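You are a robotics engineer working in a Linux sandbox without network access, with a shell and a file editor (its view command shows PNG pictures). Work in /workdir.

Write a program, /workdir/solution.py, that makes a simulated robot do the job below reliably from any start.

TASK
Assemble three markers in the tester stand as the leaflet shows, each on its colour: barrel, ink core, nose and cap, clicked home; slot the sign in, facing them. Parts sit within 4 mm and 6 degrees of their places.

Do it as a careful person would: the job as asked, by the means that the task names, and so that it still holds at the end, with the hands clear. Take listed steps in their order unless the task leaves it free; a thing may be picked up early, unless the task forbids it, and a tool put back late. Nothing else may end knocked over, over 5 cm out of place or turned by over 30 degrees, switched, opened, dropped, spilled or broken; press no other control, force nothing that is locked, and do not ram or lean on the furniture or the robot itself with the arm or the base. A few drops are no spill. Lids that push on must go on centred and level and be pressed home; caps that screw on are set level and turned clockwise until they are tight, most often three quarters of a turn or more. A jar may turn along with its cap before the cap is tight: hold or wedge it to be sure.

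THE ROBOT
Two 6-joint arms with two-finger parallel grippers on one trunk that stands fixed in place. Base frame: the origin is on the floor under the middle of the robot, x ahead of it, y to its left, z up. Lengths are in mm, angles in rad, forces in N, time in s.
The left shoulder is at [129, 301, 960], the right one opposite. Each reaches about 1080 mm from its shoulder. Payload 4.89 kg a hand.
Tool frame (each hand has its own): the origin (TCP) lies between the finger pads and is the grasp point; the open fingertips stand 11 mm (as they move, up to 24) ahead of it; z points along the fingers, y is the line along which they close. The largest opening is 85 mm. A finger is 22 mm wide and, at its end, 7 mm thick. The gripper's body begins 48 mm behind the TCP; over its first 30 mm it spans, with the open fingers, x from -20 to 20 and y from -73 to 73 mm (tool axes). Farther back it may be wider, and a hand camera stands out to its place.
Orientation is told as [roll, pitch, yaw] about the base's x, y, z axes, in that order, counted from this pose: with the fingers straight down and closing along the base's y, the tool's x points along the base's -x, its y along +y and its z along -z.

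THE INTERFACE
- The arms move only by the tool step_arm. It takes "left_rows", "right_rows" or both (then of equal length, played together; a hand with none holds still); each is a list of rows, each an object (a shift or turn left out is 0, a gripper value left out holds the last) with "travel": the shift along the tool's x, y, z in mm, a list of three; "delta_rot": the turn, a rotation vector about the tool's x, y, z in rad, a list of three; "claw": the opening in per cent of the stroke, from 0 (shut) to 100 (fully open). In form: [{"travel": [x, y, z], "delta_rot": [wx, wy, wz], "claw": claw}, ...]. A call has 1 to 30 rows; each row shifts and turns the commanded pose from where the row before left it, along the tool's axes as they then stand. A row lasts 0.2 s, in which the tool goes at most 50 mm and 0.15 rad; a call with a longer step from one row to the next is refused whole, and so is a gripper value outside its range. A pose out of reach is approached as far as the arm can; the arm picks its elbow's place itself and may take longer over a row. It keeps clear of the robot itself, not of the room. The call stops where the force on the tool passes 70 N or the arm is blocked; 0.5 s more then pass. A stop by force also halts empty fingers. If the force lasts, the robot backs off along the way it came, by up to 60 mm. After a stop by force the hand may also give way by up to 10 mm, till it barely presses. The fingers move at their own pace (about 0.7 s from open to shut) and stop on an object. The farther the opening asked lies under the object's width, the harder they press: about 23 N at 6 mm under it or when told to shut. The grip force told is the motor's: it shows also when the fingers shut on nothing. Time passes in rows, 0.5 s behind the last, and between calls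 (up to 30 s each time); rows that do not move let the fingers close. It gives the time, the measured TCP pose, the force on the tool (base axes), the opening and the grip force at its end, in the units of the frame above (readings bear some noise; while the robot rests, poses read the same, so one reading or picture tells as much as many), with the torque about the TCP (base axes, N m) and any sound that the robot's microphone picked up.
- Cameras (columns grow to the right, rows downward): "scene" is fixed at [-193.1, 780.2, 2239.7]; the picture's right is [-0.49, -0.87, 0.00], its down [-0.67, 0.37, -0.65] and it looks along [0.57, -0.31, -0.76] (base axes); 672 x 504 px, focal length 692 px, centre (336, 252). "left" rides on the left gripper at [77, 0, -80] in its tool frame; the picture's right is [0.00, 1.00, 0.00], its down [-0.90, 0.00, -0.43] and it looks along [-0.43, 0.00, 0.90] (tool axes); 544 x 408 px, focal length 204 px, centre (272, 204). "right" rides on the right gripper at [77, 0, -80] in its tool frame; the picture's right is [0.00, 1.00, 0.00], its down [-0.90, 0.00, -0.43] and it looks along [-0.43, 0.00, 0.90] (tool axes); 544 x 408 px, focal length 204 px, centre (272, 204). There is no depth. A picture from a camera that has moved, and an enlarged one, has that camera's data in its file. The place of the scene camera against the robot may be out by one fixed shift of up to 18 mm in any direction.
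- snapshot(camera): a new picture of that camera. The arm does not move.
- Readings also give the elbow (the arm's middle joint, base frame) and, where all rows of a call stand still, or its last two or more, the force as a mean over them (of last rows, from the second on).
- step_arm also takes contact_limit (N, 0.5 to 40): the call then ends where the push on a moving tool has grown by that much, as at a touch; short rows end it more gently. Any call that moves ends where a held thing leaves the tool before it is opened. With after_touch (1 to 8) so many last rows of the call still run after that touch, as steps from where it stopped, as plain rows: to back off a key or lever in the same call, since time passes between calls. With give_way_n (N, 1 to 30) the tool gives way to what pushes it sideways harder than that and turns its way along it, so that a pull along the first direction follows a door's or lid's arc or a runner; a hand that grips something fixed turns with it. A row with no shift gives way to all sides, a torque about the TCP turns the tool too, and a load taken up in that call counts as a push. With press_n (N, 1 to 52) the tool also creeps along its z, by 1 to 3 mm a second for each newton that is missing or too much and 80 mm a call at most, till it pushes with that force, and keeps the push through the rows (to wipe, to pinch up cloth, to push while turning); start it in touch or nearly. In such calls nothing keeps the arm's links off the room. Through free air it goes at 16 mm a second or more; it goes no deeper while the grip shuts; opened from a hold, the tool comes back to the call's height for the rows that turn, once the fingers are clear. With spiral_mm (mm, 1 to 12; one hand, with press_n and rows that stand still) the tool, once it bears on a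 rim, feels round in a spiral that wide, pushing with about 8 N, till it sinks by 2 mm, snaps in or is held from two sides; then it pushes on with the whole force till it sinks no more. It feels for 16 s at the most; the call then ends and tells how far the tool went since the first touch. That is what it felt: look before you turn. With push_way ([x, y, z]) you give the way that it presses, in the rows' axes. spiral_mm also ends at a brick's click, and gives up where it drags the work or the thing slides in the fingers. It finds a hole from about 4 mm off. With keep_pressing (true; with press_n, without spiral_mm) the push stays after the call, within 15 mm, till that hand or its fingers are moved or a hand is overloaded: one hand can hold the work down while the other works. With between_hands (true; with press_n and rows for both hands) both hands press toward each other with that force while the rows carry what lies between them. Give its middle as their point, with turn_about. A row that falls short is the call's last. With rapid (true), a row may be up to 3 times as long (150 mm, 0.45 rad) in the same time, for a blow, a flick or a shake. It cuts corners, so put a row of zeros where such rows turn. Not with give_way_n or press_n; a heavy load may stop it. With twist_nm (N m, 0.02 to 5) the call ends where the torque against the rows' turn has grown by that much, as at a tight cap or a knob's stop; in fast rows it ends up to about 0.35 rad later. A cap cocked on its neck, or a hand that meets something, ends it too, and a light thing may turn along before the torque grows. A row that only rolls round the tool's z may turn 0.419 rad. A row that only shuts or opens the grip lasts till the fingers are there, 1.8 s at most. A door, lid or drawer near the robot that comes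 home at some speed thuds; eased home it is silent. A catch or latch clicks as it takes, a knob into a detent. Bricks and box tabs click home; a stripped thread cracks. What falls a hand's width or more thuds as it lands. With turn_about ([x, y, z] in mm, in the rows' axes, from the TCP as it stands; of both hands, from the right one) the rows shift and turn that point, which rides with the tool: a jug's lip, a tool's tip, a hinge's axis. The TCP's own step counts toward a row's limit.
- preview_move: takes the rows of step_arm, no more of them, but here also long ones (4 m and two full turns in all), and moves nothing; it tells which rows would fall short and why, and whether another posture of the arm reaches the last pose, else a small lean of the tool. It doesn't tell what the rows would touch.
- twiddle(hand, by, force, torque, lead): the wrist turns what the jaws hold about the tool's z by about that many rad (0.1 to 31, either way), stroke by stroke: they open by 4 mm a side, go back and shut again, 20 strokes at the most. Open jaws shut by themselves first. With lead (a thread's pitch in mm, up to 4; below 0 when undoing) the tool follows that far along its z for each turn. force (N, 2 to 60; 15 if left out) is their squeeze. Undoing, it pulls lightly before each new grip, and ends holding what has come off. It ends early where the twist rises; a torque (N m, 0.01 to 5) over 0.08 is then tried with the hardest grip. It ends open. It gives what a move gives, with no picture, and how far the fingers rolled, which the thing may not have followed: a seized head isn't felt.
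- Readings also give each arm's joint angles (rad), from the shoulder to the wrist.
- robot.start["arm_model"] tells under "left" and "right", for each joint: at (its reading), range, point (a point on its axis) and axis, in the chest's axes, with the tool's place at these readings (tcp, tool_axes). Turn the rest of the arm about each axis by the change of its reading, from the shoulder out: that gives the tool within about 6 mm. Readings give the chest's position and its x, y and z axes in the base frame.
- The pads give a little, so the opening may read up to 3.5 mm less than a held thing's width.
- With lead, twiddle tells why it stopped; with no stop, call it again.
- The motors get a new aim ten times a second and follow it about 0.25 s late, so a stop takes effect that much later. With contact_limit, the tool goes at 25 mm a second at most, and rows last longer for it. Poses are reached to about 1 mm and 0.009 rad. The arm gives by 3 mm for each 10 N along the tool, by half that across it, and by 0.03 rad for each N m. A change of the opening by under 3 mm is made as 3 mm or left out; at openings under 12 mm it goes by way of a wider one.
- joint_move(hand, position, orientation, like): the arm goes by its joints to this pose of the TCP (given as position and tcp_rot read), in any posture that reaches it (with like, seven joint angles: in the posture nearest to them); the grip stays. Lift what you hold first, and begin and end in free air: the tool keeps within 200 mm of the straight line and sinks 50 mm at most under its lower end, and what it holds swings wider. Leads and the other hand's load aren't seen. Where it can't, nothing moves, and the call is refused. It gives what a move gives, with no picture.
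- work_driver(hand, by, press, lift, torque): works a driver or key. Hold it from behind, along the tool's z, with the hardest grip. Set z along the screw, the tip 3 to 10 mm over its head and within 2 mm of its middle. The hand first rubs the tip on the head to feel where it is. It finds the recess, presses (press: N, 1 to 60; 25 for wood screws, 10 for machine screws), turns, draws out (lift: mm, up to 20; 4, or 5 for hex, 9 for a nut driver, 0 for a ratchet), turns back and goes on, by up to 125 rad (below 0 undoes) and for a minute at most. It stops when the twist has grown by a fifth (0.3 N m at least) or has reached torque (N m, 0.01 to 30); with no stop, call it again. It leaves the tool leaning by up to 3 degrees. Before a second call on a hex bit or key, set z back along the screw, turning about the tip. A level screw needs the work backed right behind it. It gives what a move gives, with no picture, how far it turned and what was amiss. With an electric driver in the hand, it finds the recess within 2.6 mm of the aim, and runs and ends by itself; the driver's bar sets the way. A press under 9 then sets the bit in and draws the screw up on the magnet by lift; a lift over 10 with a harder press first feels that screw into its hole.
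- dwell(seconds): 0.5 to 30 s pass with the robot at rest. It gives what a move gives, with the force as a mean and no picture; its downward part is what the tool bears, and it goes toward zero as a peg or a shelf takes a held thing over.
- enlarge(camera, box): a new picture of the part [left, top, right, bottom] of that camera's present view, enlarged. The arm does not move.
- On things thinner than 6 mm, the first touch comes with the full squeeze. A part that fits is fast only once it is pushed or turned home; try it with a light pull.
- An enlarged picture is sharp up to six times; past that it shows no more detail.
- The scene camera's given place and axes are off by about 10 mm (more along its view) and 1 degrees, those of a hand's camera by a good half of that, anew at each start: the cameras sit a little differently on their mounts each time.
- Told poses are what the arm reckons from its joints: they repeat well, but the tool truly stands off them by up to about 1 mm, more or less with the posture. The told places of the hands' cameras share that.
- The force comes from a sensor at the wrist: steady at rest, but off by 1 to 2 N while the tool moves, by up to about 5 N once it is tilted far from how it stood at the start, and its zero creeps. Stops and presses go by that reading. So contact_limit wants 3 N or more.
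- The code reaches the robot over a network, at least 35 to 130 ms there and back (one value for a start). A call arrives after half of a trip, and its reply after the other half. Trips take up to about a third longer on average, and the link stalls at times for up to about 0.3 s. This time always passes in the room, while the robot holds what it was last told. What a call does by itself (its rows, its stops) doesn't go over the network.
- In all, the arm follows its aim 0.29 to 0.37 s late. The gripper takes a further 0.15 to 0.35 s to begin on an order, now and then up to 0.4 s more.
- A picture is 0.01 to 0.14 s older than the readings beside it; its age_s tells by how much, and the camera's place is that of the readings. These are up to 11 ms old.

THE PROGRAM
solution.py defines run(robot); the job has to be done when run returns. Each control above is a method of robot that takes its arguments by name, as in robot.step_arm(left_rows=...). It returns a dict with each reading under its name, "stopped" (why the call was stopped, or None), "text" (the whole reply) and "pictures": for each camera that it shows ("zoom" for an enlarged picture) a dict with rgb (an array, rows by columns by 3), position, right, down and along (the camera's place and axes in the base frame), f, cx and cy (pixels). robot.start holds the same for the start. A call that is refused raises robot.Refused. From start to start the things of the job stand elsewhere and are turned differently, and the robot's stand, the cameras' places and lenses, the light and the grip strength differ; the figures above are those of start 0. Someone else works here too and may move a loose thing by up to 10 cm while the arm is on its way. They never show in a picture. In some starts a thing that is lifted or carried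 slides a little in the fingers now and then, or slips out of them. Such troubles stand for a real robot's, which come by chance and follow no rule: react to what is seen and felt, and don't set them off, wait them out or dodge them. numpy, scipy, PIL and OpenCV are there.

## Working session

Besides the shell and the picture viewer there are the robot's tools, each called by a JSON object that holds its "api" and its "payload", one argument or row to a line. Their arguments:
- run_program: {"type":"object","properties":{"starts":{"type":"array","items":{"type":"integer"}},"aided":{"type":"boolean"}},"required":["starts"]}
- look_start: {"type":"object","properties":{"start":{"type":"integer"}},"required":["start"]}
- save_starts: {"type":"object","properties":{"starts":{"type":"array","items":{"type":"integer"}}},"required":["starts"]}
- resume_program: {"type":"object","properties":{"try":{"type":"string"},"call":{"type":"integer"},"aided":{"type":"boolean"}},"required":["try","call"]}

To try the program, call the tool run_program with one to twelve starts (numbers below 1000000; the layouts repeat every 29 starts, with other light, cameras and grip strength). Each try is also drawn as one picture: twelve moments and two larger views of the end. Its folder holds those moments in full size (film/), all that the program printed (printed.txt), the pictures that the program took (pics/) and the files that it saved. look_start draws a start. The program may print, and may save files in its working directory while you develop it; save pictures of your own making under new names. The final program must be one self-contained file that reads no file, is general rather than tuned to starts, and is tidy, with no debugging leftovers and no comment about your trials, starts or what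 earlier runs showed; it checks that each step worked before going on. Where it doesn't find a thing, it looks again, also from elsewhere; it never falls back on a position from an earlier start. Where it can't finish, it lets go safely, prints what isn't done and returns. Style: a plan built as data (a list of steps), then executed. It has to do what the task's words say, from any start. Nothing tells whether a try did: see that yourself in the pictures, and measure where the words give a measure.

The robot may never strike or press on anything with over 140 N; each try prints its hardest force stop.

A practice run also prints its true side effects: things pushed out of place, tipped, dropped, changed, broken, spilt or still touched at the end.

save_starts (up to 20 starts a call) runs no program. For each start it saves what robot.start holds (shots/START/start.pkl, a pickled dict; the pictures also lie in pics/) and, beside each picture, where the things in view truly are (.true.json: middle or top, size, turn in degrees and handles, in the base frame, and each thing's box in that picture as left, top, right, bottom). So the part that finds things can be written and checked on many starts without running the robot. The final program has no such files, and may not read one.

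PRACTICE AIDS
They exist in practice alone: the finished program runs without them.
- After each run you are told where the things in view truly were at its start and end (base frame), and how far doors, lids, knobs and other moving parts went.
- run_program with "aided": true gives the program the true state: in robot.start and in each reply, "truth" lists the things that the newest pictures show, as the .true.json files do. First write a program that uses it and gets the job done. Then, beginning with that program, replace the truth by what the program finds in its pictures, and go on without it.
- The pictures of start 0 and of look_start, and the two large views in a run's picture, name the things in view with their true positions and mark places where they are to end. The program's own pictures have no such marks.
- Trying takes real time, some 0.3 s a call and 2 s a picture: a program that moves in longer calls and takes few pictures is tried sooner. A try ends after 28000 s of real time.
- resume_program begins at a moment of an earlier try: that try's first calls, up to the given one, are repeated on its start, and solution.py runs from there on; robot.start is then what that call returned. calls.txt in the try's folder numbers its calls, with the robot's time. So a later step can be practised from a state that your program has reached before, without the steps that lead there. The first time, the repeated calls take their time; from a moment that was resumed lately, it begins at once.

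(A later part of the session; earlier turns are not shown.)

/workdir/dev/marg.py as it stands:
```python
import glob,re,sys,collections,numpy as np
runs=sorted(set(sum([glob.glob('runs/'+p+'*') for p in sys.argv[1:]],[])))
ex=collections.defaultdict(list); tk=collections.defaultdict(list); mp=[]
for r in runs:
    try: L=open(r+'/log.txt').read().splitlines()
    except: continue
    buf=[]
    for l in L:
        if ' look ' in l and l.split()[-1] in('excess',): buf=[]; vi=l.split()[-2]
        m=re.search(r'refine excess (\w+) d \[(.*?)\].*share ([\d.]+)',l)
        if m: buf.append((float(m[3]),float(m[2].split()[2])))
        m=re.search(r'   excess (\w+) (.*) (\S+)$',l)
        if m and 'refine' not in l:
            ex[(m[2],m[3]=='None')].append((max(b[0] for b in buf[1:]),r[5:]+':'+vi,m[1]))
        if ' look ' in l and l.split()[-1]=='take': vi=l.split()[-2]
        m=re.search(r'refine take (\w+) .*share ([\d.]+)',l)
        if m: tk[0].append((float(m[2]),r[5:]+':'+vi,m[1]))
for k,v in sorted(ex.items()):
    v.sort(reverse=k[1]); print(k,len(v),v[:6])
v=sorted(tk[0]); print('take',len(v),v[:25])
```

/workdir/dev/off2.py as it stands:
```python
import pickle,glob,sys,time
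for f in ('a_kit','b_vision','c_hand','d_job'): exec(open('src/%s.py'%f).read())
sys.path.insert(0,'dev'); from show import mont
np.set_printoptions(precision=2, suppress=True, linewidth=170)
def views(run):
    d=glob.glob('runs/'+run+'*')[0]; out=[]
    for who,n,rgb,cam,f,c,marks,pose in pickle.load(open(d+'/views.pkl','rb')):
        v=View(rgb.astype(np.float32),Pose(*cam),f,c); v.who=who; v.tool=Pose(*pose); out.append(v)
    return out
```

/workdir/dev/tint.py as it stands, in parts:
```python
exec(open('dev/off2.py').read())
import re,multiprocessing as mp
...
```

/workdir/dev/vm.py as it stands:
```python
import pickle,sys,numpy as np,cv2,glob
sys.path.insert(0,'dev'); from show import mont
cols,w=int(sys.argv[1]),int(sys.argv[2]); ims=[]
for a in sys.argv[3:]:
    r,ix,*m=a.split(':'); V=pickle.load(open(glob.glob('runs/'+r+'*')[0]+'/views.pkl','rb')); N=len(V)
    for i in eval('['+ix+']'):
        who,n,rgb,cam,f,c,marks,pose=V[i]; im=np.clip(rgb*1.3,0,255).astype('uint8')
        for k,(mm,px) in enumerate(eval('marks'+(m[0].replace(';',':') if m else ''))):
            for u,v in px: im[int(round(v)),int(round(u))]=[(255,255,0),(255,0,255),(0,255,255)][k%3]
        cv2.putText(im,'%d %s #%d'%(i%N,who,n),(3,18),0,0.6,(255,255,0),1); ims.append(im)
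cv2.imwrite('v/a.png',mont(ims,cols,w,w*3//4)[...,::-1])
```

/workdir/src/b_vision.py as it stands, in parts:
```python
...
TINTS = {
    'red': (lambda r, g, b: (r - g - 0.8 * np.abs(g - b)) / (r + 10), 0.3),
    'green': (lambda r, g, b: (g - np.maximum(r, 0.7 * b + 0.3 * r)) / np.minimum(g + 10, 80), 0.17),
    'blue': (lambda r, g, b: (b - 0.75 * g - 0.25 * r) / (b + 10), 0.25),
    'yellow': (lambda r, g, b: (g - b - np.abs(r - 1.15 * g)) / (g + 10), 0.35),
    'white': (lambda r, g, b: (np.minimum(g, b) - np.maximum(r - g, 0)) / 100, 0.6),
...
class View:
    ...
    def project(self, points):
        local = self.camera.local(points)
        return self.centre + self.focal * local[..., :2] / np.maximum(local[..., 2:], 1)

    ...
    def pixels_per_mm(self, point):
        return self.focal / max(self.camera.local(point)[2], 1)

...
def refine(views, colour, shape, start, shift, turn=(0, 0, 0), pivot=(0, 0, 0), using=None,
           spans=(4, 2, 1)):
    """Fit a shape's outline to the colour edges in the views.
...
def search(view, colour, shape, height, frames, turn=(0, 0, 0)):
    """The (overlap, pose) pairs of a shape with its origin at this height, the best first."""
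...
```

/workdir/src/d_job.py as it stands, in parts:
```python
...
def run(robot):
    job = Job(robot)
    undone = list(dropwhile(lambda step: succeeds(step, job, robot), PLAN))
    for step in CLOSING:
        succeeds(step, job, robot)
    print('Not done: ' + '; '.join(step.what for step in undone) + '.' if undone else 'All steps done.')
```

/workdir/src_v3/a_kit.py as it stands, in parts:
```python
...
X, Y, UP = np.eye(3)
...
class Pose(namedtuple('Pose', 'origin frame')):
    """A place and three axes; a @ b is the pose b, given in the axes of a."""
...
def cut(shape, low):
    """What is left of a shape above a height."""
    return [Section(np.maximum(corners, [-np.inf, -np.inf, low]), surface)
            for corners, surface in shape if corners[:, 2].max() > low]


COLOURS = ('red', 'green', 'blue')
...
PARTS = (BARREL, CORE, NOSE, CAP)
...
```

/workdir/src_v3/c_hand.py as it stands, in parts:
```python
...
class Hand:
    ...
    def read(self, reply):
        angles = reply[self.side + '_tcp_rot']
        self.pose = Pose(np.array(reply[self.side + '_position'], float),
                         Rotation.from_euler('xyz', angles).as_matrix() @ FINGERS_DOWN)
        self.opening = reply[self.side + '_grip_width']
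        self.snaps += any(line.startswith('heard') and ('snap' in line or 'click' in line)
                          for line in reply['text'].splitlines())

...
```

```bash
cd /workdir && cat dev/end.py; for r in runs/023_*; do python dev/end.py ${r#runs/}; done 2>&1 | cut -c1-260; python dev/marg.py 023
```

```text
import sys,glob,re
# summary of lowest shares and retries per run
for d in sorted(glob.glob('runs/'+sys.argv[1]+'*')):
    L=open(d+'/log.txt').read().splitlines(); m={}
    for l in L:
        r=re.search(r'refine (\w+) .*share (\S+)',l)
        if r: m[r[1]]=min(m.get(r[1],1),float(r[2]))
    sc=[l.split()[-1] for l in L if ' mount ' in l]
    print(d[5:],'sc',sc,' '.join('%s %.2f'%(k.replace('measure_',''),v) for k,v in m.items()),'| fails',[l.split()[1]+':'+l.split()[2] for l in L if re.search(r'(lower_in|lower_sign|close_on|take) .*False',l)],'regrip',sum('regrip_sign' in l for l in L),'push',sum('grip 0' in l for l in L)-13)
023_start37 sc ['0.33'] take 0.42 hold 0.79 place 0.61 excess 0.75 sign 0.76 hover_sign 1.00 | fails ['#155:take'] regrip 0 push 0
023_start38 sc ['0.21'] take 0.78 hold 0.85 place 0.78 excess 0.74 sign 0.87 hover_sign 1.00 | fails [] regrip 0 push 0
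023_start40 sc ['0.28'] take 0.82 hold 0.85 place 0.69 excess 0.73 lies_as_seen 0.83 sign 0.87 hover_sign 0.99 | fails ['#250:close_on', '#262:close_on', '#274:close_on', '#298:close_on', '#310:close_on'] regrip 0 push 4
023_start41 sc ['0.28'] take 0.78 hold 0.78 place 0.68 excess 0.75 lies_as_seen 0.93 sign 0.84 hover_sign 0.99 | fails [] regrip 0 push 2
023_start42 sc ['0.41'] take 0.80 hold 0.75 place 0.63 excess 0.75 sign 0.84 hover_sign 0.70 | fails ['#161:lower_in', '#325:lower_sign'] regrip 2 push 2
023_start43 sc ['0.27'] take 0.75 hold 0.85 place 0.71 excess 0.74 sign 0.83 hover_sign 1.00 | fails [] regrip 0 push 0
023_start44 sc ['0.27'] take 0.80 hold 0.81 place 0.65 excess 0.70 lies_as_seen 0.99 sign 0.88 hover_sign 1.00 | fails [] regrip 0 push 2
023_start45 sc ['0.27'] take 0.79 hold 0.80 place 0.67 excess 0.76 lies_as_seen 0.93 sign 0.87 hover_sign 1.00 | fails [] regrip 0 push 1
023_start46 sc ['0.27'] take 0.80 hold 0.83 place 0.67 excess 0.00 lies_as_seen 0.88 sign 0.83 hover_sign 1.00 | fails [] regrip 0 push 4
023_start47 sc ['0.30'] take 0.78 hold 0.85 place 0.62 excess 0.74 sign 0.86 hover_sign 1.00 | fails [] regrip 0 push 0
023_start48 sc ['0.28'] take 0.81 hold 0.83 place 0.70 excess 0.73 sign 0.87 hover_sign 1.00 | fails [] regrip 0 push 0
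023_start49 sc ['0.26'] take 0.79 hold 0.85 place 0.73 excess 0.70 sign 0.87 hover_sign 1.00 | fails [] regrip 0 push 0
('barrel', False) 36 [(0.84, '023_start43:13', 'red'), (0.89, '023_start42:13', 'red'), (0.92, '023_start46:13', 'red'), (0.93, '023_start41:13', 'red'), (0.94, '023_start38:13', 'red'), (0.94, '023_start44:13', 'red')]
('cap', False) 36 [(0.93, '023_start40:106', 'blue'), (0.96, '023_start43:71', 'blue'), (0.98, '023_start43:61', 'red'), (0.98, '023_start43:66', 'green'), (0.98, '023_start46:66', 'green'), (0.99, '023_start40:101', 'green')]
('cap', True) 1 [(0.0, '023_start46:78', 'blue')]
('ink core', False) 36 [(0.92, '023_start47:29', 'red'), (0.94, '023_start43:39', 'blue'), (0.96, '023_start47:39', 'blue'), (0.98, '023_start40:34', 'green'), (0.98, '023_start41:38', 'green'), (0.98, '023_start45:39', 'blue')]
('nose', False) 36 [(1.0, '023_start37:47', 'red'), (1.0, '023_start37:52', 'green'), (1.0, '023_start37:57', 'blue'), (1.0, '023_start38:45', 'red'), (1.0, '023_start38:50', 'green'), (1.0, '023_start38:55', 'blue')]
take 289 [(0.42, '023_start37:41', 'red'), (0.75, '023_start43:9', 'red'), (0.77, '023_start37:9', 'red'), (0.78, '023_start37:19', 'blue'), (0.78, '023_start38:9', 'red'), (0.78, '023_start41:9', 'red'), (0.78, '023_start47:9', 'red'), (0.79, '023_start45:9', 'red'), (0.79, '023_start49:9', 'red'), (0.8, '023_start42:9', 'red'), (0.8, '023_start44:9', 'red'), (0.8, '023_start46:9', 'red'), (0.81, '023_start48:9', 'red'), (0.82, '023_start40:93', 'red'), (0.82, '023_start42:19', 'blue'), (0.84, '023_start41:19', 'blue'), (0.85, '023_start42:70', 'blue'), (0.85, '023_start47:15', 'green'), (0.86, '023_start37:14', 'green'), (0.86, '023_start40:30', 'green'), (0.86, '023_start46:57', 'red'), (0.87, '023_start38:57', 'red'), (0.87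, '023_start38:63', 'green'), (0.87, '023_start40:103', 'blue'), (0.87, '023_start41:14', 'green')]
```

```bash
cd /workdir && cat dev/rec.py; grep -h "hover_sign.*share\|lower_sign\|regrip" runs/023_*/log.txt | cut -c14-140 | awk '/white/{printf "%s ", $0; next} /black/{next} {print}' | sed 's/refine hover_sign white//g; s/deg \[[^]]*\]//g; s/at \[[^]]*\]//g; s/  */ /g'
```

```text
import sys,glob,re
for d in sorted(glob.glob('runs/'+sys.argv[1]+'*')):
    print('==',d); out=[]; last={}; want=False
    for l in open(d+'/log.txt'):
        n=l.split()[1]
        m=re.search(r'TRUTH (.*?) \[(.*?)\] (\S+)',l)
        if m: last[m[1].split()[0]+m[1].split()[-1]]='[%s] t%s'%(m[2].replace('.0','').replace(' ',''),m[3])
        m=re.search(r'=== FIT (\w+) .*?(\w+) drop',l)
        if m: 
            if out: print(' '.join(out))
            cur=m[1]+m[2]; out=[n+' '+cur+':']
        if 'DROPPED' in l: out.append('DROP'+re.sub(r'\.\d*|\s+(?=[\s\]])','',l[l.index('['):].strip())); want=True
        if 'left the tool' in l and not want: out.append('(left)')
        if 'search_loose' in l:
            m=re.search(r"\[\('(.*?)'",l); out.append('s'+(m[1] if m else '-'))
        if 'loose_grips' in l:
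            m=re.search(r'n (\d+) axis \[(.*?)\] at \[(.*?)\]( direct (\w))?',l); out.append('T%s axis z%.2f at %s n%s %s'%(last.get(cur),float(m[2].split()[2]),[round(float(v)) for v in m[3].split()],m[1],m[5])); want=False
        if re.search(r'(close_on|lower_in \w+( core)?) False',l): out.append(n+':'+l.split()[2]+'!')
        if 'force on the tool' in l or 'blocked' in l: out.append(n+':FORCE')
        m=re.search(r'excess \w+ .*?(None|-?\d+\.\d)\d*$',l.strip())
        if m and 'refine' not in l: out.append('ex'+m[1])
        if 'shove done' in l: out.append('SHOVE')
        if 'refine lies_as_seen' in l: out.append('l'+re.search(r'share (\S+)',l)[1])
        if 'press' in l and 'TEXT' not in l: out.append('P')
        if 'FAILED' in l: out.append(n+' '+l[l.index('FAILED'):].strip()+' T%s'%last.get(cur))
    print(' '.join(out))
 d [-0.24 -0. 0. ] share 1.00 d [-0. -0.06 -0. ] share 1.00 lower_sign True foot -31.0
 d [ 0.19 0. -0. ] share 1.00 d [-0. -0.2 -0. ] share 1.00 lower_sign True foot -31.0
 d [-0.15 0. 0. ] share 0.99 d [-0. -0.61 -0. ] share 1.00 lower_sign True foot -30.5
 d [ 0.01 -0. 0. ] share 0.99 d [ 0. -0.65 -0. ] share 1.00 lower_sign True foot -30.8
 d [0.99 0. 0. ] share 1.00 d [0. 8.99 0. ] share 0.78 regrip_sign done
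 d [-0.11 -0. -0. ] share 0.70 d [ 0. -2.87 0. ] share 1.00 lower_sign False foot 11.0
 d [0.75 0. 0. ] share 1.00 d [-0. 4.37 -0. ] share 1.00 regrip_sign done
 d [-0.08 -0. -0. ] share 0.72 d [-0. -2.6 -0. ] share 1.00 lower_sign True foot -29.7
 d [-0.11 0. 0. ] share 1.00 d [ 0. -0.34 -0. ] share 1.00 lower_sign True foot -30.1
 d [-0.18 0. -0. ] share 1.00 d [ 0. -0.32 -0. ] share 1.00 lower_sign True foot -31.0
 d [-0.25 0. 0. ] share 1.00 d [-0. -0.17 0. ] share 1.00 lower_sign True foot -29.6
 d [-0.2 0. 0. ] share 1.00 d [ 0. -0.34 -0. ] share 1.00 lower_sign True foot -30.7
 d [0.09 0. 0. ] share 1.00 d [-0. 0.02 -0. ] share 1.00 lower_sign True foot -30.9
 d [-0.3 0. 0. ] share 1.00 d [-0. -0.55 0. ] share 1.00 lower_sign True foot -31.0
 d [-0.37 0. 0. ] share 1.00 d [-0. -0.15 0. ] share 1.00 lower_sign True foot -31.2
```

```bash
cd /workdir && grep -n "#15[0-9] " runs/023_start37/log.txt | cut -c1-200 | head -30; echo; awk '$2>="#225" && $2<="#345" && length($2)==4' runs/023_start40/log.txt | grep -v "settle\|look" | cut -c1-230
```

```text
181: 256.5 #150    look 39 excess
182: 256.5 #150     refine excess blue d [ 0.55  0.8  -0.  ] deg [-0. -0.  0.] share 1.00 at [844.32 242.25 793.64]
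183: 256.5 #150     refine excess blue d [-0.    0.31 -0.73] deg [-0. -0. -0.] share 1.00 at [844.32 242.57 792.9 ]
184: 256.5 #150    excess blue ink core -0.7321979726971222
185: 260.8 #153    look 40 overview
186: 260.8 #153    spot_part red nose view 40 [[820.0, 100.0, 761.0]]
187: 263.2 #155    look 41 take
188: 263.2 #155     refine take red d [0.77 2.22 0.01] deg [ 0.02 -0.   -0.  ] share 0.42 at [820.52 102.27 761.05]
189: 263.2 #155    take red nose False
190: 265.5 #157    look 42 overview
191: 265.5 #157    spot_part red nose view 42 [[819.0, 100.0, 761.0]]
192: 267.9 #159    look 43 take
193: 267.9 #159     refine take red d [1.59 0.32 0.07] deg [0.   0.04 0.  ] share 0.92 at [820.29  99.9  761.11]

 379.7 #227     refine take blue d [-0.49  0.04  0.06] deg [-0.    0.05 -0.  ] share 0.99 at [670.09 149.78 760.63]
 381.7 #229     refine take blue d [0.18 0.03 0.1 ] deg [-0.    0.01  0.  ] share 1.00 at [670.27 149.81 760.72]
 385.0 #230    feel True err [-0.1   0.39  0.28] F [ 0.3 -0.1 -0.1] w 41.0
 387.6 #232    grip 0 w 21.3 f 27.5
 387.6 #232    close_on True
 387.6 #232    take blue nose True
 387.6 #233       TRUTH blue marker nose [670.0, 150.0, 806.0] 0 -90.0
 389.3 #234       TRUTH blue marker nose [763.0, 172.0, 758.0] 103 -112.0
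 391.2 #234    TEXT ['stopped in row 7 (left hand): the held thing left the tool; the commanded pose is now the measured one']
 392.8 #235    grip 41 w 40.3 f 0.2
 401.9 #242     search_loose near [753. 175. 759.] 0.7s [('0.95', [0.92, -0.32, -0.24]), ('0.95', [0.92, -0.32, -0.24]), ('0.94', [0.92, -0.32, -0.24]), ('0.94', [0.92, -0.32, -0.24])]
 401.9 #242    match_obscured ['0.01']
 401.9 #242    loose_grips nose n 5 axis [ 0.92 -0.32 -0.24] at [762.78 171.89 757.61] direct False toolz [ 0.13 -0.04 -0.99]
 407.3 #245     refine lies_as_seen blue d [-0.55  0.26 -0.93] deg [ 0.28 -0.16 -0.  ] share 1.00 at [741.99 179.42 763.72]
 410.2 #246    feel True err [-0.    0.17  0.88] F [ 0.  -0.4  0.1] w 32.3
 412.8 #249       TRUTH blue marker nose [761.0, 173.0, 757.0] 102 -111.0
 414.3 #249    grip 0 w 5.3 f 25.1
 415.6 #250    grip 32.3 w 31.9 f 0.1
 415.6 #250    close_on False
 427.4 #258     search_loose near [752. 176. 759.] 0.7s [('0.86', [0.92, -0.3, -0.24]), ('0.86', [0.92, -0.3, -0.24]), ('0.85', [0.92, -0.3, -0.24]), ('0.85', [0.92, -0.3, -0.24])]
 427.4 #258    match_obscured ['0.00']
 427.4 #258    loose_grips nose n 5 axis [ 0.92 -0.3  -0.24] at [761.27 172.31 757.72] direct False toolz [ 0.13 -0.04 -0.99]
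 432.5 #261     refine lies_as_seen blue d [ 0.26  0.42 -1.31] deg [ 0.32 -0.92 -0.  ] share 1.00 at [739.8  179.66 763.05]
 432.5 #262       TRUTH tester sign [903.0, 577.0, 844.0] 0 -90.0
 435.5 #262    feel False err [ 1.04 -0.13  5.36] F [ 0.2 -0.1  0.8] w 33.1
 435.5 #262    close_on False
 446.7 #270     search_loose near [752. 176. 759.] 0.6s [('0.96', [0.92, -0.3, -0.24]), ('0.96', [0.92, -0.3, -0.24]), ('0.96', [0.92, -0.3, -0.24]), ('0.95', [0.92, -0.3, -0.24])]
 446.7 #270    match_obscured ['0.00']
 446.7 #270    loose_grips nose n 5 axis [ 0.92 -0.3  -0.24] at [761.01 172.46 757.62] direct False toolz [ 0.13 -0.04 -0.99]
 451.9 #273     refine lies_as_seen blue d [-0.57  0.26 -1.02] deg [ 0.15 -0.19 -0.  ] share 0.96 at [739.96 179.57 763.66]
 455.0 #274    feel False err [-0.2   0.51  6.85] F [0.  0.3 1.3] w 32.7
 455.0 #274    close_on False
 466.7 #282     search_loose near [751. 176. 759.] 0.6s [('0.96', [0.92, -0.3, -0.24]), ('0.96', [0.92, -0.3, -0.24]), ('0.96', [0.92, -0.3, -0.24]), ('0.94', [0.92, -0.3, -0.24])]
 466.7 #282    match_obscured ['0.02']
 466.7 #282    loose_grips nose n 5 axis [ 0.92 -0.3  -0.24] at [760.73 172.42 757.57] direct False toolz [ 0.13 -0.04 -0.99]
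 476.2 #285    feel True err [ 0.64  0.29 -0.66] F [0.6 0.2 0. ] w 0.0
 476.2 #286       TRUTH blue marker nose [792.0, 149.0, 757.0] 107 179.0
 480.1 #286    feel True err [-0.6  -0.7   0.04] F [-0.1 -0.2 -0.4] w 0.0
 480.1 #287       TRUTH blue marker nose [796.0, 150.0, 758.0] 103 -180.0
 482.4 #287    shove done
 493.4 #294     search_loose near [797. 156. 759.] 0.7s [('0.90', [-0.04, -0.97, -0.24]), ('0.89', [-0.04, -0.97, -0.24]), ('0.89', [-0.04, -0.97, -0.25]), ('0.81', [-0.02, -0.95, -0.31])]
 493.4 #294    match_obscured ['0.00']
 493.4 #294    loose_grips nose n 6 axis [-0.04 -0.97 -0.24] at [796.49 149.43 757.55] direct False toolz [ 0.23 -0.16 -0.96]
 500.4 #297     refine lies_as_seen blue d [-0.2  -0.11 -0.23] deg [ 0.06 -0.38  0.  ] share 0.95 at [797.36 170.96 763.05]
 503.6 #298    feel False err [-0.04  0.1   6.25] F [-0.2 -0.3  1.5] w 33.1
 503.6 #298    close_on False
 516.5 #306     search_loose near [797. 156. 759.] 0.8s [('0.88', [-0.05, -0.97, -0.26]), ('0.87', [-0.05, -0.97, -0.25]), ('0.87', [-0.05, -0.97, -0.24]), ('0.87', [-0.04, -0.96, -0.27])]
 516.5 #306    match_obscured ['0.00']
 516.5 #306    loose_grips nose n 6 axis [-0.05 -0.97 -0.26] at [796.55 149.9  757.84] direct False toolz [ 0.23 -0.14 -0.96]
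 524.0 #309     refine lies_as_seen blue d [ 0.3  -0.35 -0.94] deg [ 0.48 -1.13 -0.  ] share 0.98 at [797.19 172.1  763.57]
 527.1 #310    feel False err [ 0.56 -0.39  6.57] F [-0.7 -0.2  2.3] w 33.4
 527.1 #310    close_on False
 540.1 #318     search_loose near [797. 156. 759.] 0.6s [('0.88', [-0.05, -0.97, -0.25]), ('0.87', [-0.05, -0.97, -0.24]), ('0.87', [-0.05, -0.97, -0.24]), ('0.86', [-0.05, -0.97, -0.24])]
 540.1 #318    match_obscured ['0.00']
 540.1 #318    loose_grips nose n 6 axis [-0.05 -0.97 -0.25] at [796.62 150.05 757.76] direct False toolz [ 0.23 -0.14 -0.96]
 547.0 #321     refine lies_as_seen blue d [ 0.24 -0.13  0.38] deg [ 0.05 -0.42 -0.  ] share 0.83 at [797.45 171.   763.03]
 550.1 #322    feel True err [-0.63 -0.07  1.49] F [-0.7  0.1  2.4] w 32.7
 556.6 #328       TRUTH blue marker nose [798.0, 150.0, 759.0] 92 173.0
 558.1 #328    grip 0 w 21.3 f 28.1
 558.1 #328    close_on True
 558.1 #329       TRUTH blue marker nose [798.0, 148.0, 783.0] 92 173.0
 559.8 #330       TRUTH blue marker nose [729.0, 324.0, 965.0] 76 173.0
 564.6 #331       TRUTH blue marker nose [731.0, 341.0, 782.0] 76 173.0
 567.7 #332       TRUTH blue marker nose [732.0, 342.0, 764.0] 77 173.0
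 569.9 #332    feel False err [0.35 0.19 5.64] F [-0.1 -0.1  1.2] w 21.3
 569.9 #333       TRUTH blue marker nose [726.0, 336.0, 757.0] 103 177.0
 571.5 #333    grip 33 w 33.1 f 0.1
 585.1 #341     search_loose near [726. 342. 759.] 0.5s [('0.94', [0.01, -0.97, -0.24]), ('0.94', [0.01, -0.97, -0.23]), ('0.93', [0.01, -0.97, -0.23]), ('0.89', [0.02, -0.96, -0.26])]
 585.1 #341    match_obscured ['0.01']
 585.1 #341    loose_grips nose n 27 axis [ 0.01 -0.97 -0.24] at [725.62 335.69 757.56] direct True toolz [-0.01  0.76 -0.65]
 592.3 #344     refine lies_as_seen blue d [ 0.45  0.25 -0.08] deg [ 0.51 -0.22 -0.  ] share 1.00 at [725.43 357.24 762.36]
 595.2 #345    feel True err [ 0.72  0.69 -0.03] F [ 1.3 -0.1 -0.1] w 32.7
```

```bash
cd /workdir && grep -n "look" runs/023_start40/log.txt | awk '$3>="#240" && $3<="#322" && length($3)==4' | cut -c1-60 | tr '\n' ';'; python dev/vm.py 3 520 "023_start37:41,43" "023_start40:57,58,63,75"
```

```text
286: 399.2 #240    look 58 measure_loose;287: 401.9 #242    look 59 measure_loose;291: 407.3 #245    look 60 lies_as_seen;299: 422.5 #254    look 61 overview;300: 424.8 #256    look 62 measure_loose;301: 427.4 #258    look 63 measure_loose;305: 432.5 #261    look 64 lies_as_seen;310: 441.8 #266    look 65 overview;311: 444.1 #268    look 66 measure_loose;312: 446.7 #270    look 67 measure_loose;316: 451.9 #273    look 68 lies_as_seen;320: 461.8 #278    look 69 overview;321: 464.0 #280    look 70 measure_loose;322: 466.7 #282    look 71 measure_loose;331: 488.2 #290    look 72 overview;332: 490.7 #292    look 73 measure_loose;333: 493.4 #294    look 74 measure_loose;337: 500.4 #297    look 75 lies_as_seen;341: 511.6 #302    look 76 overview;342: 513.8 #304    look 77 measure_loose;343: 516.5 #306    look 78 measure_loose;347: 524.0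 #309    look 79 lies_as_seen;351: 535.2 #314    look 80 overview;352: 537.5 #316    look 81 measure_loose;353: 540.1 #318    look 82 measure_loose;357: 547.0 #321    look 83 lies_as_seen;
```

View /workdir/v/a.png

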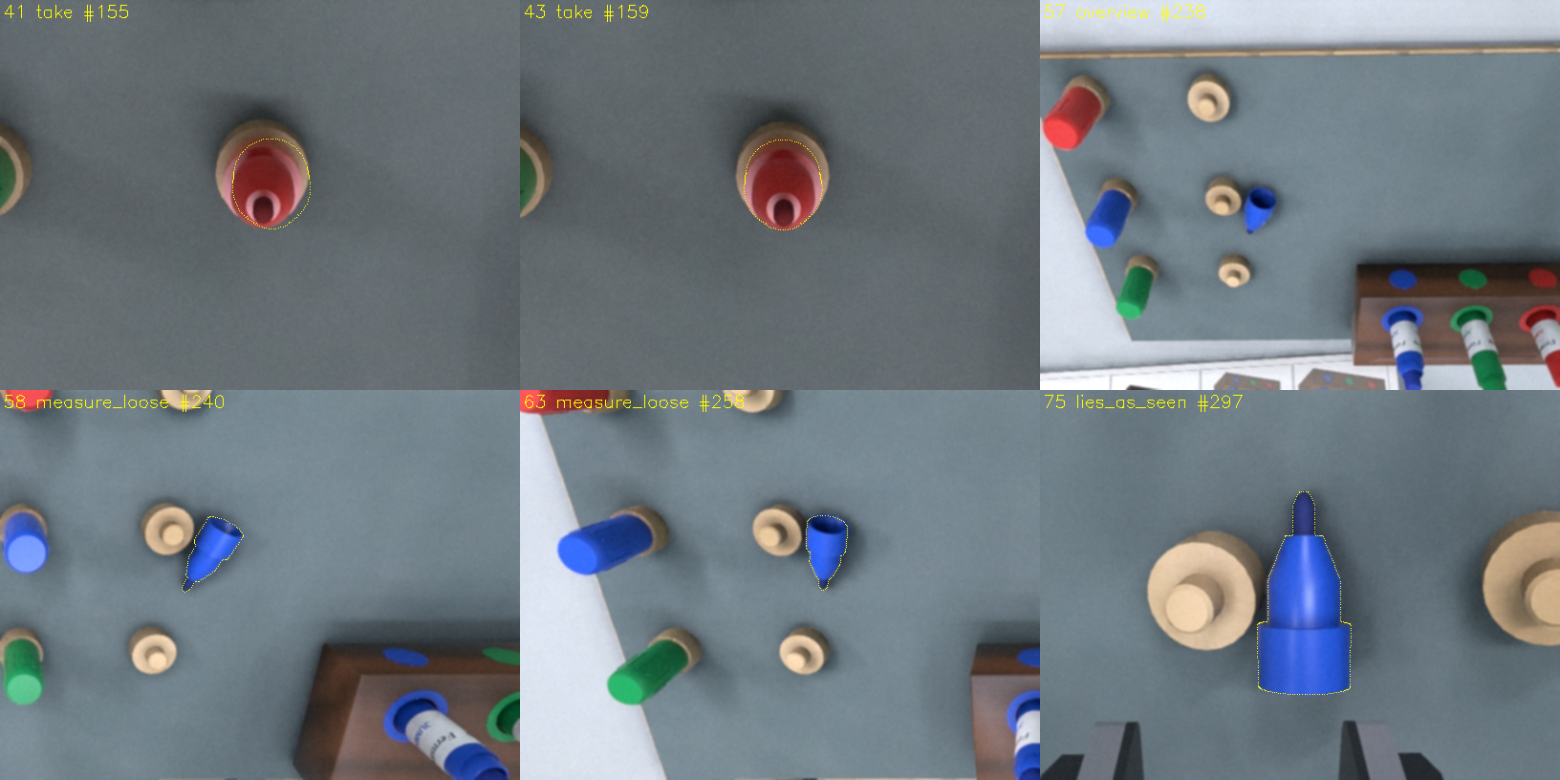

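```bash
cd /workdir && cat > dev/pin.py <<'EOF'
exec(open('dev/off2.py').read())
V=views('023_start40'); z=793.3
ims=[]
for i in (58,59,75):
    v=V[i]; im=np.clip(v.rgb*1.3,0,255).astype('uint8')
    c=np.array([745.2 if i<70 else 820.2,150,z-32.6]); p=v.project(c).astype(int); R=int(30*v.pixels_per_mm(c)); k=500/(2*R)
    crop=cv2.resize(im[p[1]-R:p[1]+R,p[0]-R:p[0]+R],(500,500),interpolation=cv2.INTER_CUBIC)
    a=np.linspace(0,6.3,90)
    for h,r,col in ((0,13,(255,0,0)),(10,5,(0,255,0))):
        for u,w in (v.project(c+np.c_[r*np.cos(a),r*np.sin(a),h+0*a])-(p-R)+.5)*k: cv2.circle(crop,(int(u),int(w)),1,col,-1)
    ims.append(crop)
cv2.imwrite('v/a.png',np.hstack(ims)[...,::-1])
EOF
python dev/pin.py
cat > dev/tint2.py <<'EOF'
exec(open('dev/off2.py').read())
import re,multiprocessing as mp
num={'red':lambda r,g,b:(r-g-.8*np.abs(g-b),r),'green':lambda r,g,b:(g-np.maximum(r,.7*b+.3*r),g),'blue':lambda r,g,b:(b-.75*g-.25*r,b)}
CAPS=(300,130,100,80)
def one(run):
    L=open(run+'/log.txt').read().splitlines(); V=views(run[5:]); out=[]; buf=[]
    for l in L:
        if ' look ' in l and l.split()[-1]=='take': vi=int(l.split()[-2])
        m=re.search(r'refine take (\w+) .*at \[(.*?)\]',l)
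        if m: buf.append((vi,np.array(m[2].split(),float)))
        m=re.search(r'   take (\w+) (.*) (True|False)',l)
        if m:
            if m[3]=='True':
                p=[p for p in PARTS if p.name==m[2]][0]; c=m[1]; at=buf[-1][1]
                for j,(vi,_) in enumerate(buf):
                    row=[]
                    for cap in CAPS:
                        TINTS[c]=(lambda r,g,b:num[c](r,g,b)[0]/np.minimum(num[c](r,g,b)[1]+10,cap),0.2)
                        v=V[vi]; v.tints={}; rr=[]
                        for d in ((1.5,1,0),(-1.5,-1,0)):
                            q,s=refine([v],c,cut(p.shape,p.hidden),Pose(at+d,np.eye(3)),(4,4,.3),(.003,.003,0),p.length*UP,using=lambda x:x[:,2]>1.2*p.hidden-1)
                            rr.append((s,np.linalg.norm((q.origin-at)[:2])))
                        row.append(rr)
                    out.append((c,p.name,j,row))
            buf=[]
    return out
runs=sorted(glob.glob('runs/02[23]*'))
with mp.Pool(2) as P: R=sum(P.map(one,runs),[])
for c in COLOURS:
  for p in PARTS:
    A=np.array([r[3] for r in R if r[0]==c and r[1]==p.name])
    print(c,p.name,len(A),'min',A[...,0].min((0,2)),'mean',A[...,0].mean((0,2)),'max err',A[...,1].max((0,2)))
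EOF
time python dev/tint2.py
```

```text
red barrel 44 min [0.76 0.8  0.93 0.96] mean [0.87 0.93 0.97 0.99] max err [0.59 0.59 0.6  0.61]
red ink core 42 min [0.92 0.92 0.92 0.94] mean [0.96 0.96 0.96 0.97] max err [0.53 0.53 0.53 0.53]
red nose 42 min [0.89 0.89 0.88 0.88] mean [0.97 0.97 0.96 0.95] max err [0.57 0.56 0.55 0.55]
red cap 42 min [0.85 0.86 0.86 0.88] mean [0.92 0.93 0.95 0.96] max err [0.66 0.64 0.62 0.63]
green barrel 42 min [0.74 0.74 0.8  0.86] mean [0.83 0.84 0.88 0.94] max err [0.47 0.47 0.47 0.48]
green ink core 42 min [0.88 0.87 0.86 0.85] mean [0.96 0.96 0.96 0.94] max err [0.55 0.55 0.55 0.53]
green nose 42 min [0.89 0.9  0.95 0.95] mean [0.95 0.95 0.98 0.99] max err [0.51 0.52 0.52 0.52]
green cap 42 min [0.85 0.85 0.85 0.85] mean [0.92 0.92 0.93 0.94] max err [0.51 0.51 0.49 0.49]
blue barrel 42 min [0.79 0.88 0.96 0.97] mean [0.94 0.97 0.98 0.99] max err [0.86 0.86 0.87 0.87]
blue ink core 42 min [0.93 0.93 0.93 0.93] mean [0.97 0.97 0.97 0.97] max err [0.53 0.53 0.53 0.52]
blue nose 42 min [0.96 0.96 0.95 0.95] mean [0.99 0.99 0.99 0.99] max err [0.73 0.72 0.72 0.72]
blue cap 42 min [0.85 0.86 0.88 0.88] mean [0.94 0.95 0.95 0.96] max err [0.48 0.45 0.46 0.47]
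real	0m23.778s
user	0m41.993s
sys	0m2.263s
```

View /workdir/v/a.png

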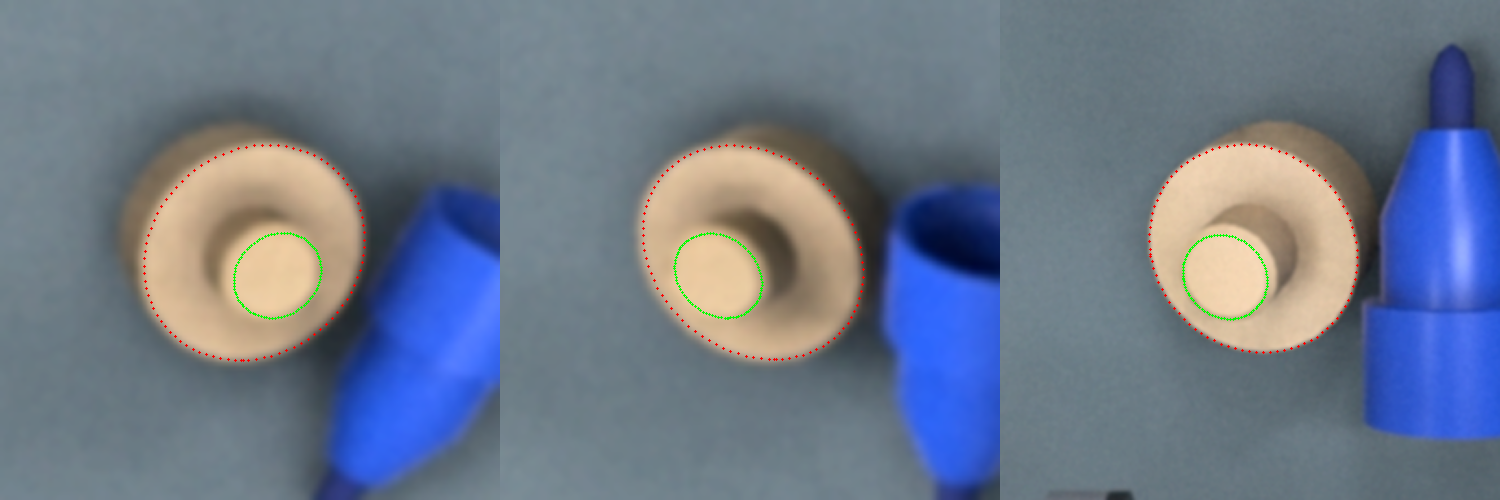

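```bash
cd /workdir && awk '$2>="#305" && length($2)==4' runs/023_start42/log.txt | cut -c1-170 | sed -n 1,70p; echo; awk '$2>="#155" && $2<="#168" && length($2)==4' runs/023_start42/log.txt | cut -c1-170
```

```text
 532.2 #306    settle err [-0.2   0.11 -0.11] deg [ 0.07 -0.32 -0.29] stretch 747
 533.8 #307    grip 0 w 3.2 f 28.8
 533.8 #308       TRUTH tester sign [895.0, 527.0, 878.0] 4 -90.0
 535.9 #309       TRUTH tester sign [877.0, 300.0, 902.0] 5 -90.0
 539.7 #310       TRUTH tester sign [878.0, 301.0, 892.0] 5 -90.0
 540.9 #310    feel True err [-0.33  0.12  0.59] F [ 0.6  0.7 -0.6] w 2.9
 540.9 #311    look 80 hover_sign
 540.9 #311     refine hover_sign black d [ 0.15  0.69 -0.  ] deg [ 0.  0. -0.] share 1.00 at [895.88 371.33 793.14]
 540.9 #311     refine hover_sign white d [0.99 0.   0.  ] deg [ 0. -0.  0.] share 1.00 at [882.86 368.46 805.89]
 540.9 #311     refine hover_sign white d [0.   8.99 0.  ] deg [-0.  0.  0.] share 0.78 at [882.83 377.45 805.93]
 540.9 #312       TRUTH tester sign [877.0, 291.0, 892.0] 5 -90.0
 542.6 #313       TRUTH tester sign [877.0, 291.0, 888.0] 4 -90.0
 544.3 #313    feel False err [ 0.57 -0.29 18.23] F [0.7 0.3 0.3] w 2.9
 544.3 #314       TRUTH tester sign [874.0, 293.0, 884.0] 4 -90.0
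 545.7 #314    grip 13 w 12.8 f 0.1
 545.7 #315       TRUTH tester sign [877.0, 293.0, 884.0] 2 -90.0
 546.8 #315    grip 0 w 2.9 f 28.7
 546.8 #316       TRUTH tester sign [878.0, 294.0, 895.0] 2 -90.0
 548.6 #316    regrip_sign done
 549.6 #317    feel True err [-0.2   0.1  -0.31] F [ 0.7  0.6 -0.5] w 2.9
 549.6 #318    look 81 hover_sign
 549.6 #318     refine hover_sign black d [ 0.11  0.53 -0.  ] deg [ 0.  0. -0.] share 1.00 at [895.84 371.18 793.14]
 549.6 #318     refine hover_sign white d [-0.11 -0.   -0.  ] deg [ 0. -0. -0.] share 0.70 at [881.46 367.45 804.77]
 549.6 #318     refine hover_sign white d [ 0.   -2.87  0.  ] deg [-0.  0.  0.] share 1.00 at [881.47 364.58 804.78]
 549.6 #319       TRUTH tester sign [894.0, 305.0, 887.0] 1 -90.0
 556.8 #323    settle err [ 0.31 -0.54  0.1 ] deg [-0.    0.04  0.31] stretch 754
 556.8 #324       TRUTH tester sign [894.0, 304.0, 884.0] 1 -90.0
 558.4 #324    feel False err [-0.11  0.45  3.68] F [0.6 0.2 0.5] w 2.9
 558.4 #325       TRUTH tester sign [894.0, 304.0, 896.0] 1 -90.0
 560.1 #325    lower_sign False foot 11.0
 560.1 #326       TRUTH tester sign [878.0, 298.0, 894.0] 3 -90.0
 561.7 #326    feel True err [ 0.59 -0.37  0.89] F [ 0.4  0.3 -0.9] w 2.9
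 561.7 #327    look 82 hover_sign
 561.7 #327     refine hover_sign black d [ 0.25  0.37 -0.  ] deg [ 0.  0. -0.] share 1.00 at [895.98 371.02 793.14]
 561.7 #327     refine hover_sign white d [0.75 0.   0.  ] deg [ 0. -0.  0.] share 1.00 at [881.99 367.75 806.1 ]
 561.7 #327     refine hover_sign white d [-0.    4.37 -0.  ] deg [-0. -0. -0.] share 1.00 at [881.98 372.13 806.11]
 561.7 #328       TRUTH tester sign [877.0, 294.0, 894.0] 3 -90.0
 563.3 #329       TRUTH tester sign [878.0, 293.0, 886.0] 3 -90.0
 565.4 #329    feel False err [ 0.15  0.2  14.42] F [ 0.1 -0.1  0.8] w 2.9
 565.4 #330       TRUTH tester sign [875.0, 294.0, 884.0] 4 -90.0
 566.8 #330    grip 13 w 12.8 f 0.0
 566.8 #331       TRUTH tester sign [878.0, 294.0, 884.0] 3 -90.0
 568.2 #331    grip 0 w 2.9 f 28.8
 568.2 #332       TRUTH tester sign [878.0, 295.0, 895.0] 2 -90.0
 570.0 #332    regrip_sign done
 571.0 #333    feel True err [ 0.48 -0.67 -0.05] F [ 0.3  0.  -0.7] w 2.9
 571.0 #334    look 83 hover_sign
 571.0 #334     refine hover_sign black d [ 0.15  0.37 -0.  ] deg [ 0.  0. -0.] share 1.00 at [895.89 371.02 793.14]
 571.0 #334     refine hover_sign white d [-0.08 -0.   -0.  ] deg [ 0. -0. -0.] share 0.72 at [881.99 367.05 805.09]
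 571.0 #334     refine hover_sign white d [-0.  -2.6 -0. ] deg [ 0. -0. -0.] share 1.00 at [881.97 364.45 805.09]
 571.0 #335       TRUTH tester sign [894.0, 304.0, 889.0] 3 -90.0
 576.9 #338    settle err [ 0.16 -0.17  0.37] deg [-0.06  0.05 -0.08] stretch 755
 576.9 #339       TRUTH tester sign [894.0, 303.0, 883.0] 3 -90.0
 578.4 #339    feel True err [ 0.56 -0.51 -0.25] F [ 0.5  0.7 -0.3] w 2.9
 578.4 #340       TRUTH tester sign [894.0, 306.0, 883.0] 3 -90.0
 579.6 #340    feel True err [-0.15  0.09  0.35] F [ 0.3 -1.3 -0.4] w 2.9
 579.6 #341       TRUTH tester sign [894.0, 301.0, 878.0] 1 -90.0
 581.4 #341    feel True err [-0.25  0.08  0.25] F [ 0.7 -1.2  0. ] w 2.9
 581.4 #342       TRUTH tester sign [894.0, 301.0, 854.0] 1 -90.0
 585.0 #342    feel False err [0.15 0.18 1.75] F [ 0.5 -1.3  0.9] w 2.9
 585.0 #342    lower_sign True foot -29.7
 586.6 #343    grip 25 w 24.8 f 0.0
 594.8 #347    look 84 measure_sign
 597.5 #349    look 85 measure_sign
 597.5 #349     refine measure_sign yellow d [-0.93  1.38  0.75] deg [ 0.28 -1.28  0.4 ] share 0.84 at [894.8  372.02 763.89]

 278.3 #155       TRUTH red marker nose [851.0, 357.0, 919.0] 0 -90.0
 280.5 #156    look 43 measure_hold
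 280.5 #156     refine measure_hold red d [ 0.47 -0.23 -0.59] deg [ 0.57  0.21 -0.  ] share 0.93 at [852.23 356.81 895.61]
 280.5 #157    look 44 measure_place
 280.5 #157     refine measure_place red d [-0.22 -0.18 -0.  ] deg [ 0. -0. -0.] share 0.99 at [843.75 358.09 793.14]
 280.5 #157     refine measure_place red d [-0.16 -0.19 -0.08] deg [-0.35 -0.54 -0.  ] share 0.87 at [843.59 357.91 793.06]
 280.5 #158       TRUTH red marker nose [842.0, 359.0, 887.0] 0 -90.0
 282.6 #158    settle err [ 0.01  0.43 -0.04] deg [0.29 0.03 0.23] stretch 694
 282.6 #159       TRUTH red marker nose [842.0, 359.0, 871.0] 0 -90.0
 284.9 #159    feel False err [0.5  0.2  7.88] F [0.1 0.2 0.9] w 21.1
 286.4 #160    press 8 z 874.8 F [0.4 0.2 8.7] snaps 0
 287.7 #161    feel False err [ 0.6  -0.1   7.58] F [-0.2  0.2  1.6] w 21.1
 287.7 #161    lower_in nose False foot 54.1
 287.7 #162       TRUTH red marker nose [843.0, 359.0, 919.0] 1 -90.0
 289.3 #163       TRUTH red marker nose [851.0, 358.0, 920.0] 1 -90.0
 290.6 #164    look 45 measure_hold
 290.6 #164     refine measure_hold red d [ 0.28  0.02 -0.37] deg [-0.33 -0.21 -0.  ] share 0.93 at [851.94 357.86 895.54]
 290.6 #165    look 46 measure_place
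 290.6 #165     refine measure_place red d [-0.02  0.09 -0.  ] deg [ 0. -0. -0.] share 1.00 at [843.73 358.19 793.14]
 290.6 #165     refine measure_place red d [-0.15  0.19  0.08] deg [ 0.14  0.28 -0.  ] share 0.82 at [843.58 358.37 793.22]
 290.6 #166       TRUTH red marker nose [842.0, 358.0, 888.0] 1 -90.0
 292.7 #166    settle err [-0.46 -0.23  0.72] deg [-0.2  -0.03  0.17] stretch 697
 292.7 #167       TRUTH red marker nose [843.0, 358.0, 864.0] 1 -90.0
 295.3 #167    feel True err [ 0.5  -0.1   0.39] F [-0.3  0.4  2.4] w 21.1
 295.3 #167    lower_in nose True foot 46.9
 295.3 #168       TRUTH red marker nose [844.0, 358.0, 862.0] 0 -90.0
 298.1 #168    TEXT ['heard: snap']
 298.1 #168    press 22 z 866.3 F [-0.2  0.3 22.3] snaps 1
```

```bash
cd /workdir && awk '$2>="#285" && $2<="#385" && length($2)==4' runs/023_start46/log.txt | grep -v "settle\| look " | cut -c1-190
```

```text
 488.6 #287     refine lies_as_seen blue d [-0.71  0.01 -0.8 ] deg [-0.54  0.32  0.  ] share 0.88 at [752.3   30.11 772.17]
 491.4 #288    feel True err [ 0.12  0.25 -0.02] F [0.5 0.1 0.3] w 34.7
 495.4 #291    grip 0 w 21.4 f 26.0
 495.4 #291    close_on True
 495.4 #292       TRUTH blue jumbo cap [753.0, 51.0, 791.0] 111 53.0
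 497.1 #293       TRUTH blue jumbo cap [729.0, 296.0, 967.0] 91 5.0
 502.5 #294       TRUTH blue jumbo cap [728.0, 294.0, 781.0] 91 4.0
 505.6 #295       TRUTH blue jumbo cap [729.0, 294.0, 766.0] 91 5.0
 507.7 #295    feel False err [ 0.28 -0.53  7.35] F [ 0.3 -0.1  1. ] w 21.4
 507.7 #296       TRUTH tester sign [903.0, 528.0, 844.0] 0 -90.0
 507.7 #296       TRUTH blue jumbo cap [735.0, 294.0, 760.0] 90 0.0
 509.1 #296    grip 34.2 w 34.7 f 0.0
 522.1 #304     search_loose near [737. 294. 758.] 0.6s [('0.88', [0.0, 1.0, 0.02]), ('0.88', [0.0, 1.0, 0.01]), ('0.88', [0.0, 1.0, 0.01]), ('0.88', [0.0, 1.0, 0.02])]
 522.1 #304    match_obscured ['0.00']
 522.1 #304    loose_grips cap n 34 axis [0.   1.   0.02] at [735.6  293.51 758.69] direct True toolz [-0.   -0.56 -0.83]
 529.4 #307     refine lies_as_seen blue d [-0.91  0.5  -0.42] deg [-0.22  0.35  0.  ] share 0.88 at [735.08 272.08 759.15]
 532.2 #308    feel True err [0.48 0.19 0.36] F [1.  0.  0.3] w 34.3
 534.9 #310    grip 0 w 21.4 f 25.1
 534.9 #310    close_on True
 534.9 #311       TRUTH blue jumbo cap [735.0, 294.0, 786.0] 90 0.0
 536.6 #312       TRUTH blue jumbo cap [743.0, 300.0, 846.0] 2 -135.0
 541.9 #313       TRUTH blue jumbo cap [777.0, 242.0, 941.0] 1 -135.0
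 544.5 #314       TRUTH blue jumbo cap [779.0, 248.0, 760.0] 90 -81.0
 545.6 #314    TEXT ['heard: thud', 'stopped in row 4 (left hand): the held thing left the tool; the commanded pose is now the measured one']
 547.2 #315    grip 42.2 w 42.5 f 0.1
 549.9 #317     refine excess blue d [-0.14  0.96  0.  ] deg [-0. -0. -0.] share 1.00 at [843.94 242.27 792.42]
 549.9 #317     refine excess blue d [0. 0. 0.] deg [0. 0. 0.] share 0.00 at [843.94 242.27 792.42]
 549.9 #317     refine excess blue d [0. 0. 0.] deg [0. 0. 0.] share 0.00 at [843.94 242.27 800.42]
 549.9 #317     refine excess blue d [0. 0. 0.] deg [0. 0. 0.] share 0.00 at [843.94 242.27 808.42]
 552.2 #319     refine excess blue d [0.43 0.56 0.  ] deg [-0.  0. -0.] share 1.00 at [844.12 242.02 792.42]
 552.2 #319     refine excess blue d [0. 0. 0.] deg [0. 0. 0.] share 0.00 at [844.12 242.02 792.42]
 552.2 #319     refine excess blue d [0. 0. 0.] deg [0. 0. 0.] share 0.00 at [844.12 242.02 800.42]
 552.2 #319     refine excess blue d [0. 0. 0.] deg [0. 0. 0.] share 0.00 at [844.12 242.02 808.42]
 552.2 #319    excess blue cap None
 561.1 #326     search_loose near [828. 242. 758.] 0.6s [('0.86', [-0.99, -0.16, 0.01]), ('0.86', [-0.99, -0.16, 0.01]), ('0.84', [-0.99, -0.16, 0.03]), ('0.83', [-0.99, -0.16, 0.03])]
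 561.1 #326    match_obscured ['0.02']
 561.1 #326    loose_grips cap n 12 axis [-0.99 -0.16  0.01] at [779.54 247.3  759.62] direct False toolz [-0.01 -0.   -1.  ]
 566.4 #329     refine lies_as_seen blue d [-0.59 -0.13  0.98] deg [ 0.2   0.15 -0.  ] share 0.90 at [799.28 250.68 760.06]
 569.5 #330    feel True err [ 1.12  0.31 -0.29] F [ 0.5 -0.1  0.6] w 33.5
 576.1 #336       TRUTH blue jumbo cap [779.0, 247.0, 762.0] 90 -81.0
 577.4 #336    grip 0 w 21.8 f 25.7
 577.4 #336    close_on True
 577.4 #337       TRUTH blue jumbo cap [779.0, 247.0, 787.0] 90 -81.0
 579.1 #338       TRUTH blue jumbo cap [730.0, 304.0, 850.0] 90 0.0
 583.6 #339       TRUTH blue jumbo cap [729.0, 305.0, 781.0] 91 0.0
 585.6 #340       TRUTH blue jumbo cap [729.0, 304.0, 761.0] 90 0.0
 588.0 #340    feel False err [ 0.38 -0.18  3.04] F [0.4 0.1 1.2] w 21.8
 588.0 #341       TRUTH blue jumbo cap [723.0, 304.0, 760.0] 90 0.0
 589.3 #341    grip 34.2 w 33.9 f 0.1
 602.6 #349     search_loose near [723. 304. 758.] 0.5s [('0.84', [-0.01, -1.0, -0.02]), ('0.84', [-0.01, -1.0, -0.02]), ('0.84', [-0.02, -1.0, 0.01]), ('0.84', [-0.01, -1.0, -0.01])]
 602.6 #349    match_obscured ['0.00']
 602.6 #349    loose_grips cap n 33 axis [-0.01 -1.   -0.02] at [722.12 303.75 759.02] direct True toolz [ 0.01  0.6  -0.8 ]
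 609.6 #352     refine lies_as_seen blue d [-0.65  0.04 -0.54] deg [ 0.24 -0.12  0.  ] share 0.96 at [722.35 325.27 760.05]
 612.6 #353    feel True err [ 0.03 -0.58 -0.45] F [-0.2  0.1 -0.1] w 33.9
 615.3 #355    grip 0 w 21.4 f 26.0
 615.3 #355    close_on True
 615.3 #356       TRUTH blue jumbo cap [722.0, 304.0, 785.0] 90 0.0
 617.0 #357       TRUTH blue jumbo cap [745.0, 300.0, 847.0] 1 105.0
 622.4 #358       TRUTH blue jumbo cap [778.0, 242.0, 940.0] 1 105.0
 624.9 #359       TRUTH blue jumbo cap [852.0, 241.0, 940.0] 1 105.0
 627.0 #360     refine measure_hold blue d [ 0.09 -0.34 -1.17] deg [-0.44 -0.04  0.  ] share 0.93 at [852.43 239.76 918.01]
 627.0 #361     refine measure_place blue d [0.96 0.36 0.  ] deg [-0. -0. -0.] share 0.98 at [845.04 241.67 792.42]
 627.0 #361     refine measure_place blue d [-0.11 -0.17 -0.17] deg [-0.18 -0.34 -0.  ] share 0.99 at [844.92 241.51 792.24]
 627.0 #362       TRUTH blue jumbo cap [843.0, 243.0, 909.0] 1 105.0
 634.3 #367       TRUTH blue jumbo cap [844.0, 243.0, 877.0] 1 105.0
 637.7 #367    feel False err [0.6  0.   2.12] F [ 0.1 -1.6  1.3] w 21.4
 637.7 #367    lower_in cap True foot 62.6
 640.5 #368    TEXT ['heard: snap']
 640.5 #368    press 20 z 891.4 F [-1.1 -1.2 20.3] snaps 6
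 642.6 #369    grip 42.2 w 42.1 f 0.1
 648.4 #373     refine excess blue d [-0.31  0.4   0.  ] deg [-0. -0. -0.] share 1.00 at [844.73 242.08 792.42]
 648.4 #373     refine excess blue d [-0.    0.05 -0.72] deg [ 0. -0.  0.] share 1.00 at [844.73 242.13 791.7 ]
 648.4 #373    excess blue cap -0.7205358774195929
 651.4 #376     refine measure_place blue d [-0.89  0.62  0.  ] deg [-0. -0.  0.] share 1.00 at [844.15 242.3  792.42]
 651.4 #376     refine measure_place blue d [0.06 0.12 0.04] deg [-0.06 -0.07  0.  ] share 0.99 at [844.2  242.41 792.46]
 651.4 #377     refine measure_place green d [ 0.11 -0.01 -0.  ] deg [ 0. -0.  0.] share 1.00 at [844.3  300.29 792.42]
 651.4 #377     refine measure_place green d [ 0.07 -0.07 -0.05] deg [-0.02 -0.32 -0.  ] share 0.97 at [844.37 300.22 792.37]
 651.4 #378     refine measure_place red d [-0.07 -0.05  0.  ] deg [ 0. -0.  0.] share 0.98 at [844.27 358.24 792.42]
 651.4 #378     refine measure_place red d [ 0.07 -0.02  0.01] deg [-0.01 -0.25 -0.  ] share 0.83 at [844.34 358.22 792.43]
 660.6 #385     refine measure_sign yellow d [-0.22 -0.05 -0.46] deg [ 0.03 -0.01  0.13] share 0.99 at [902.55 597.18 751.66]
```

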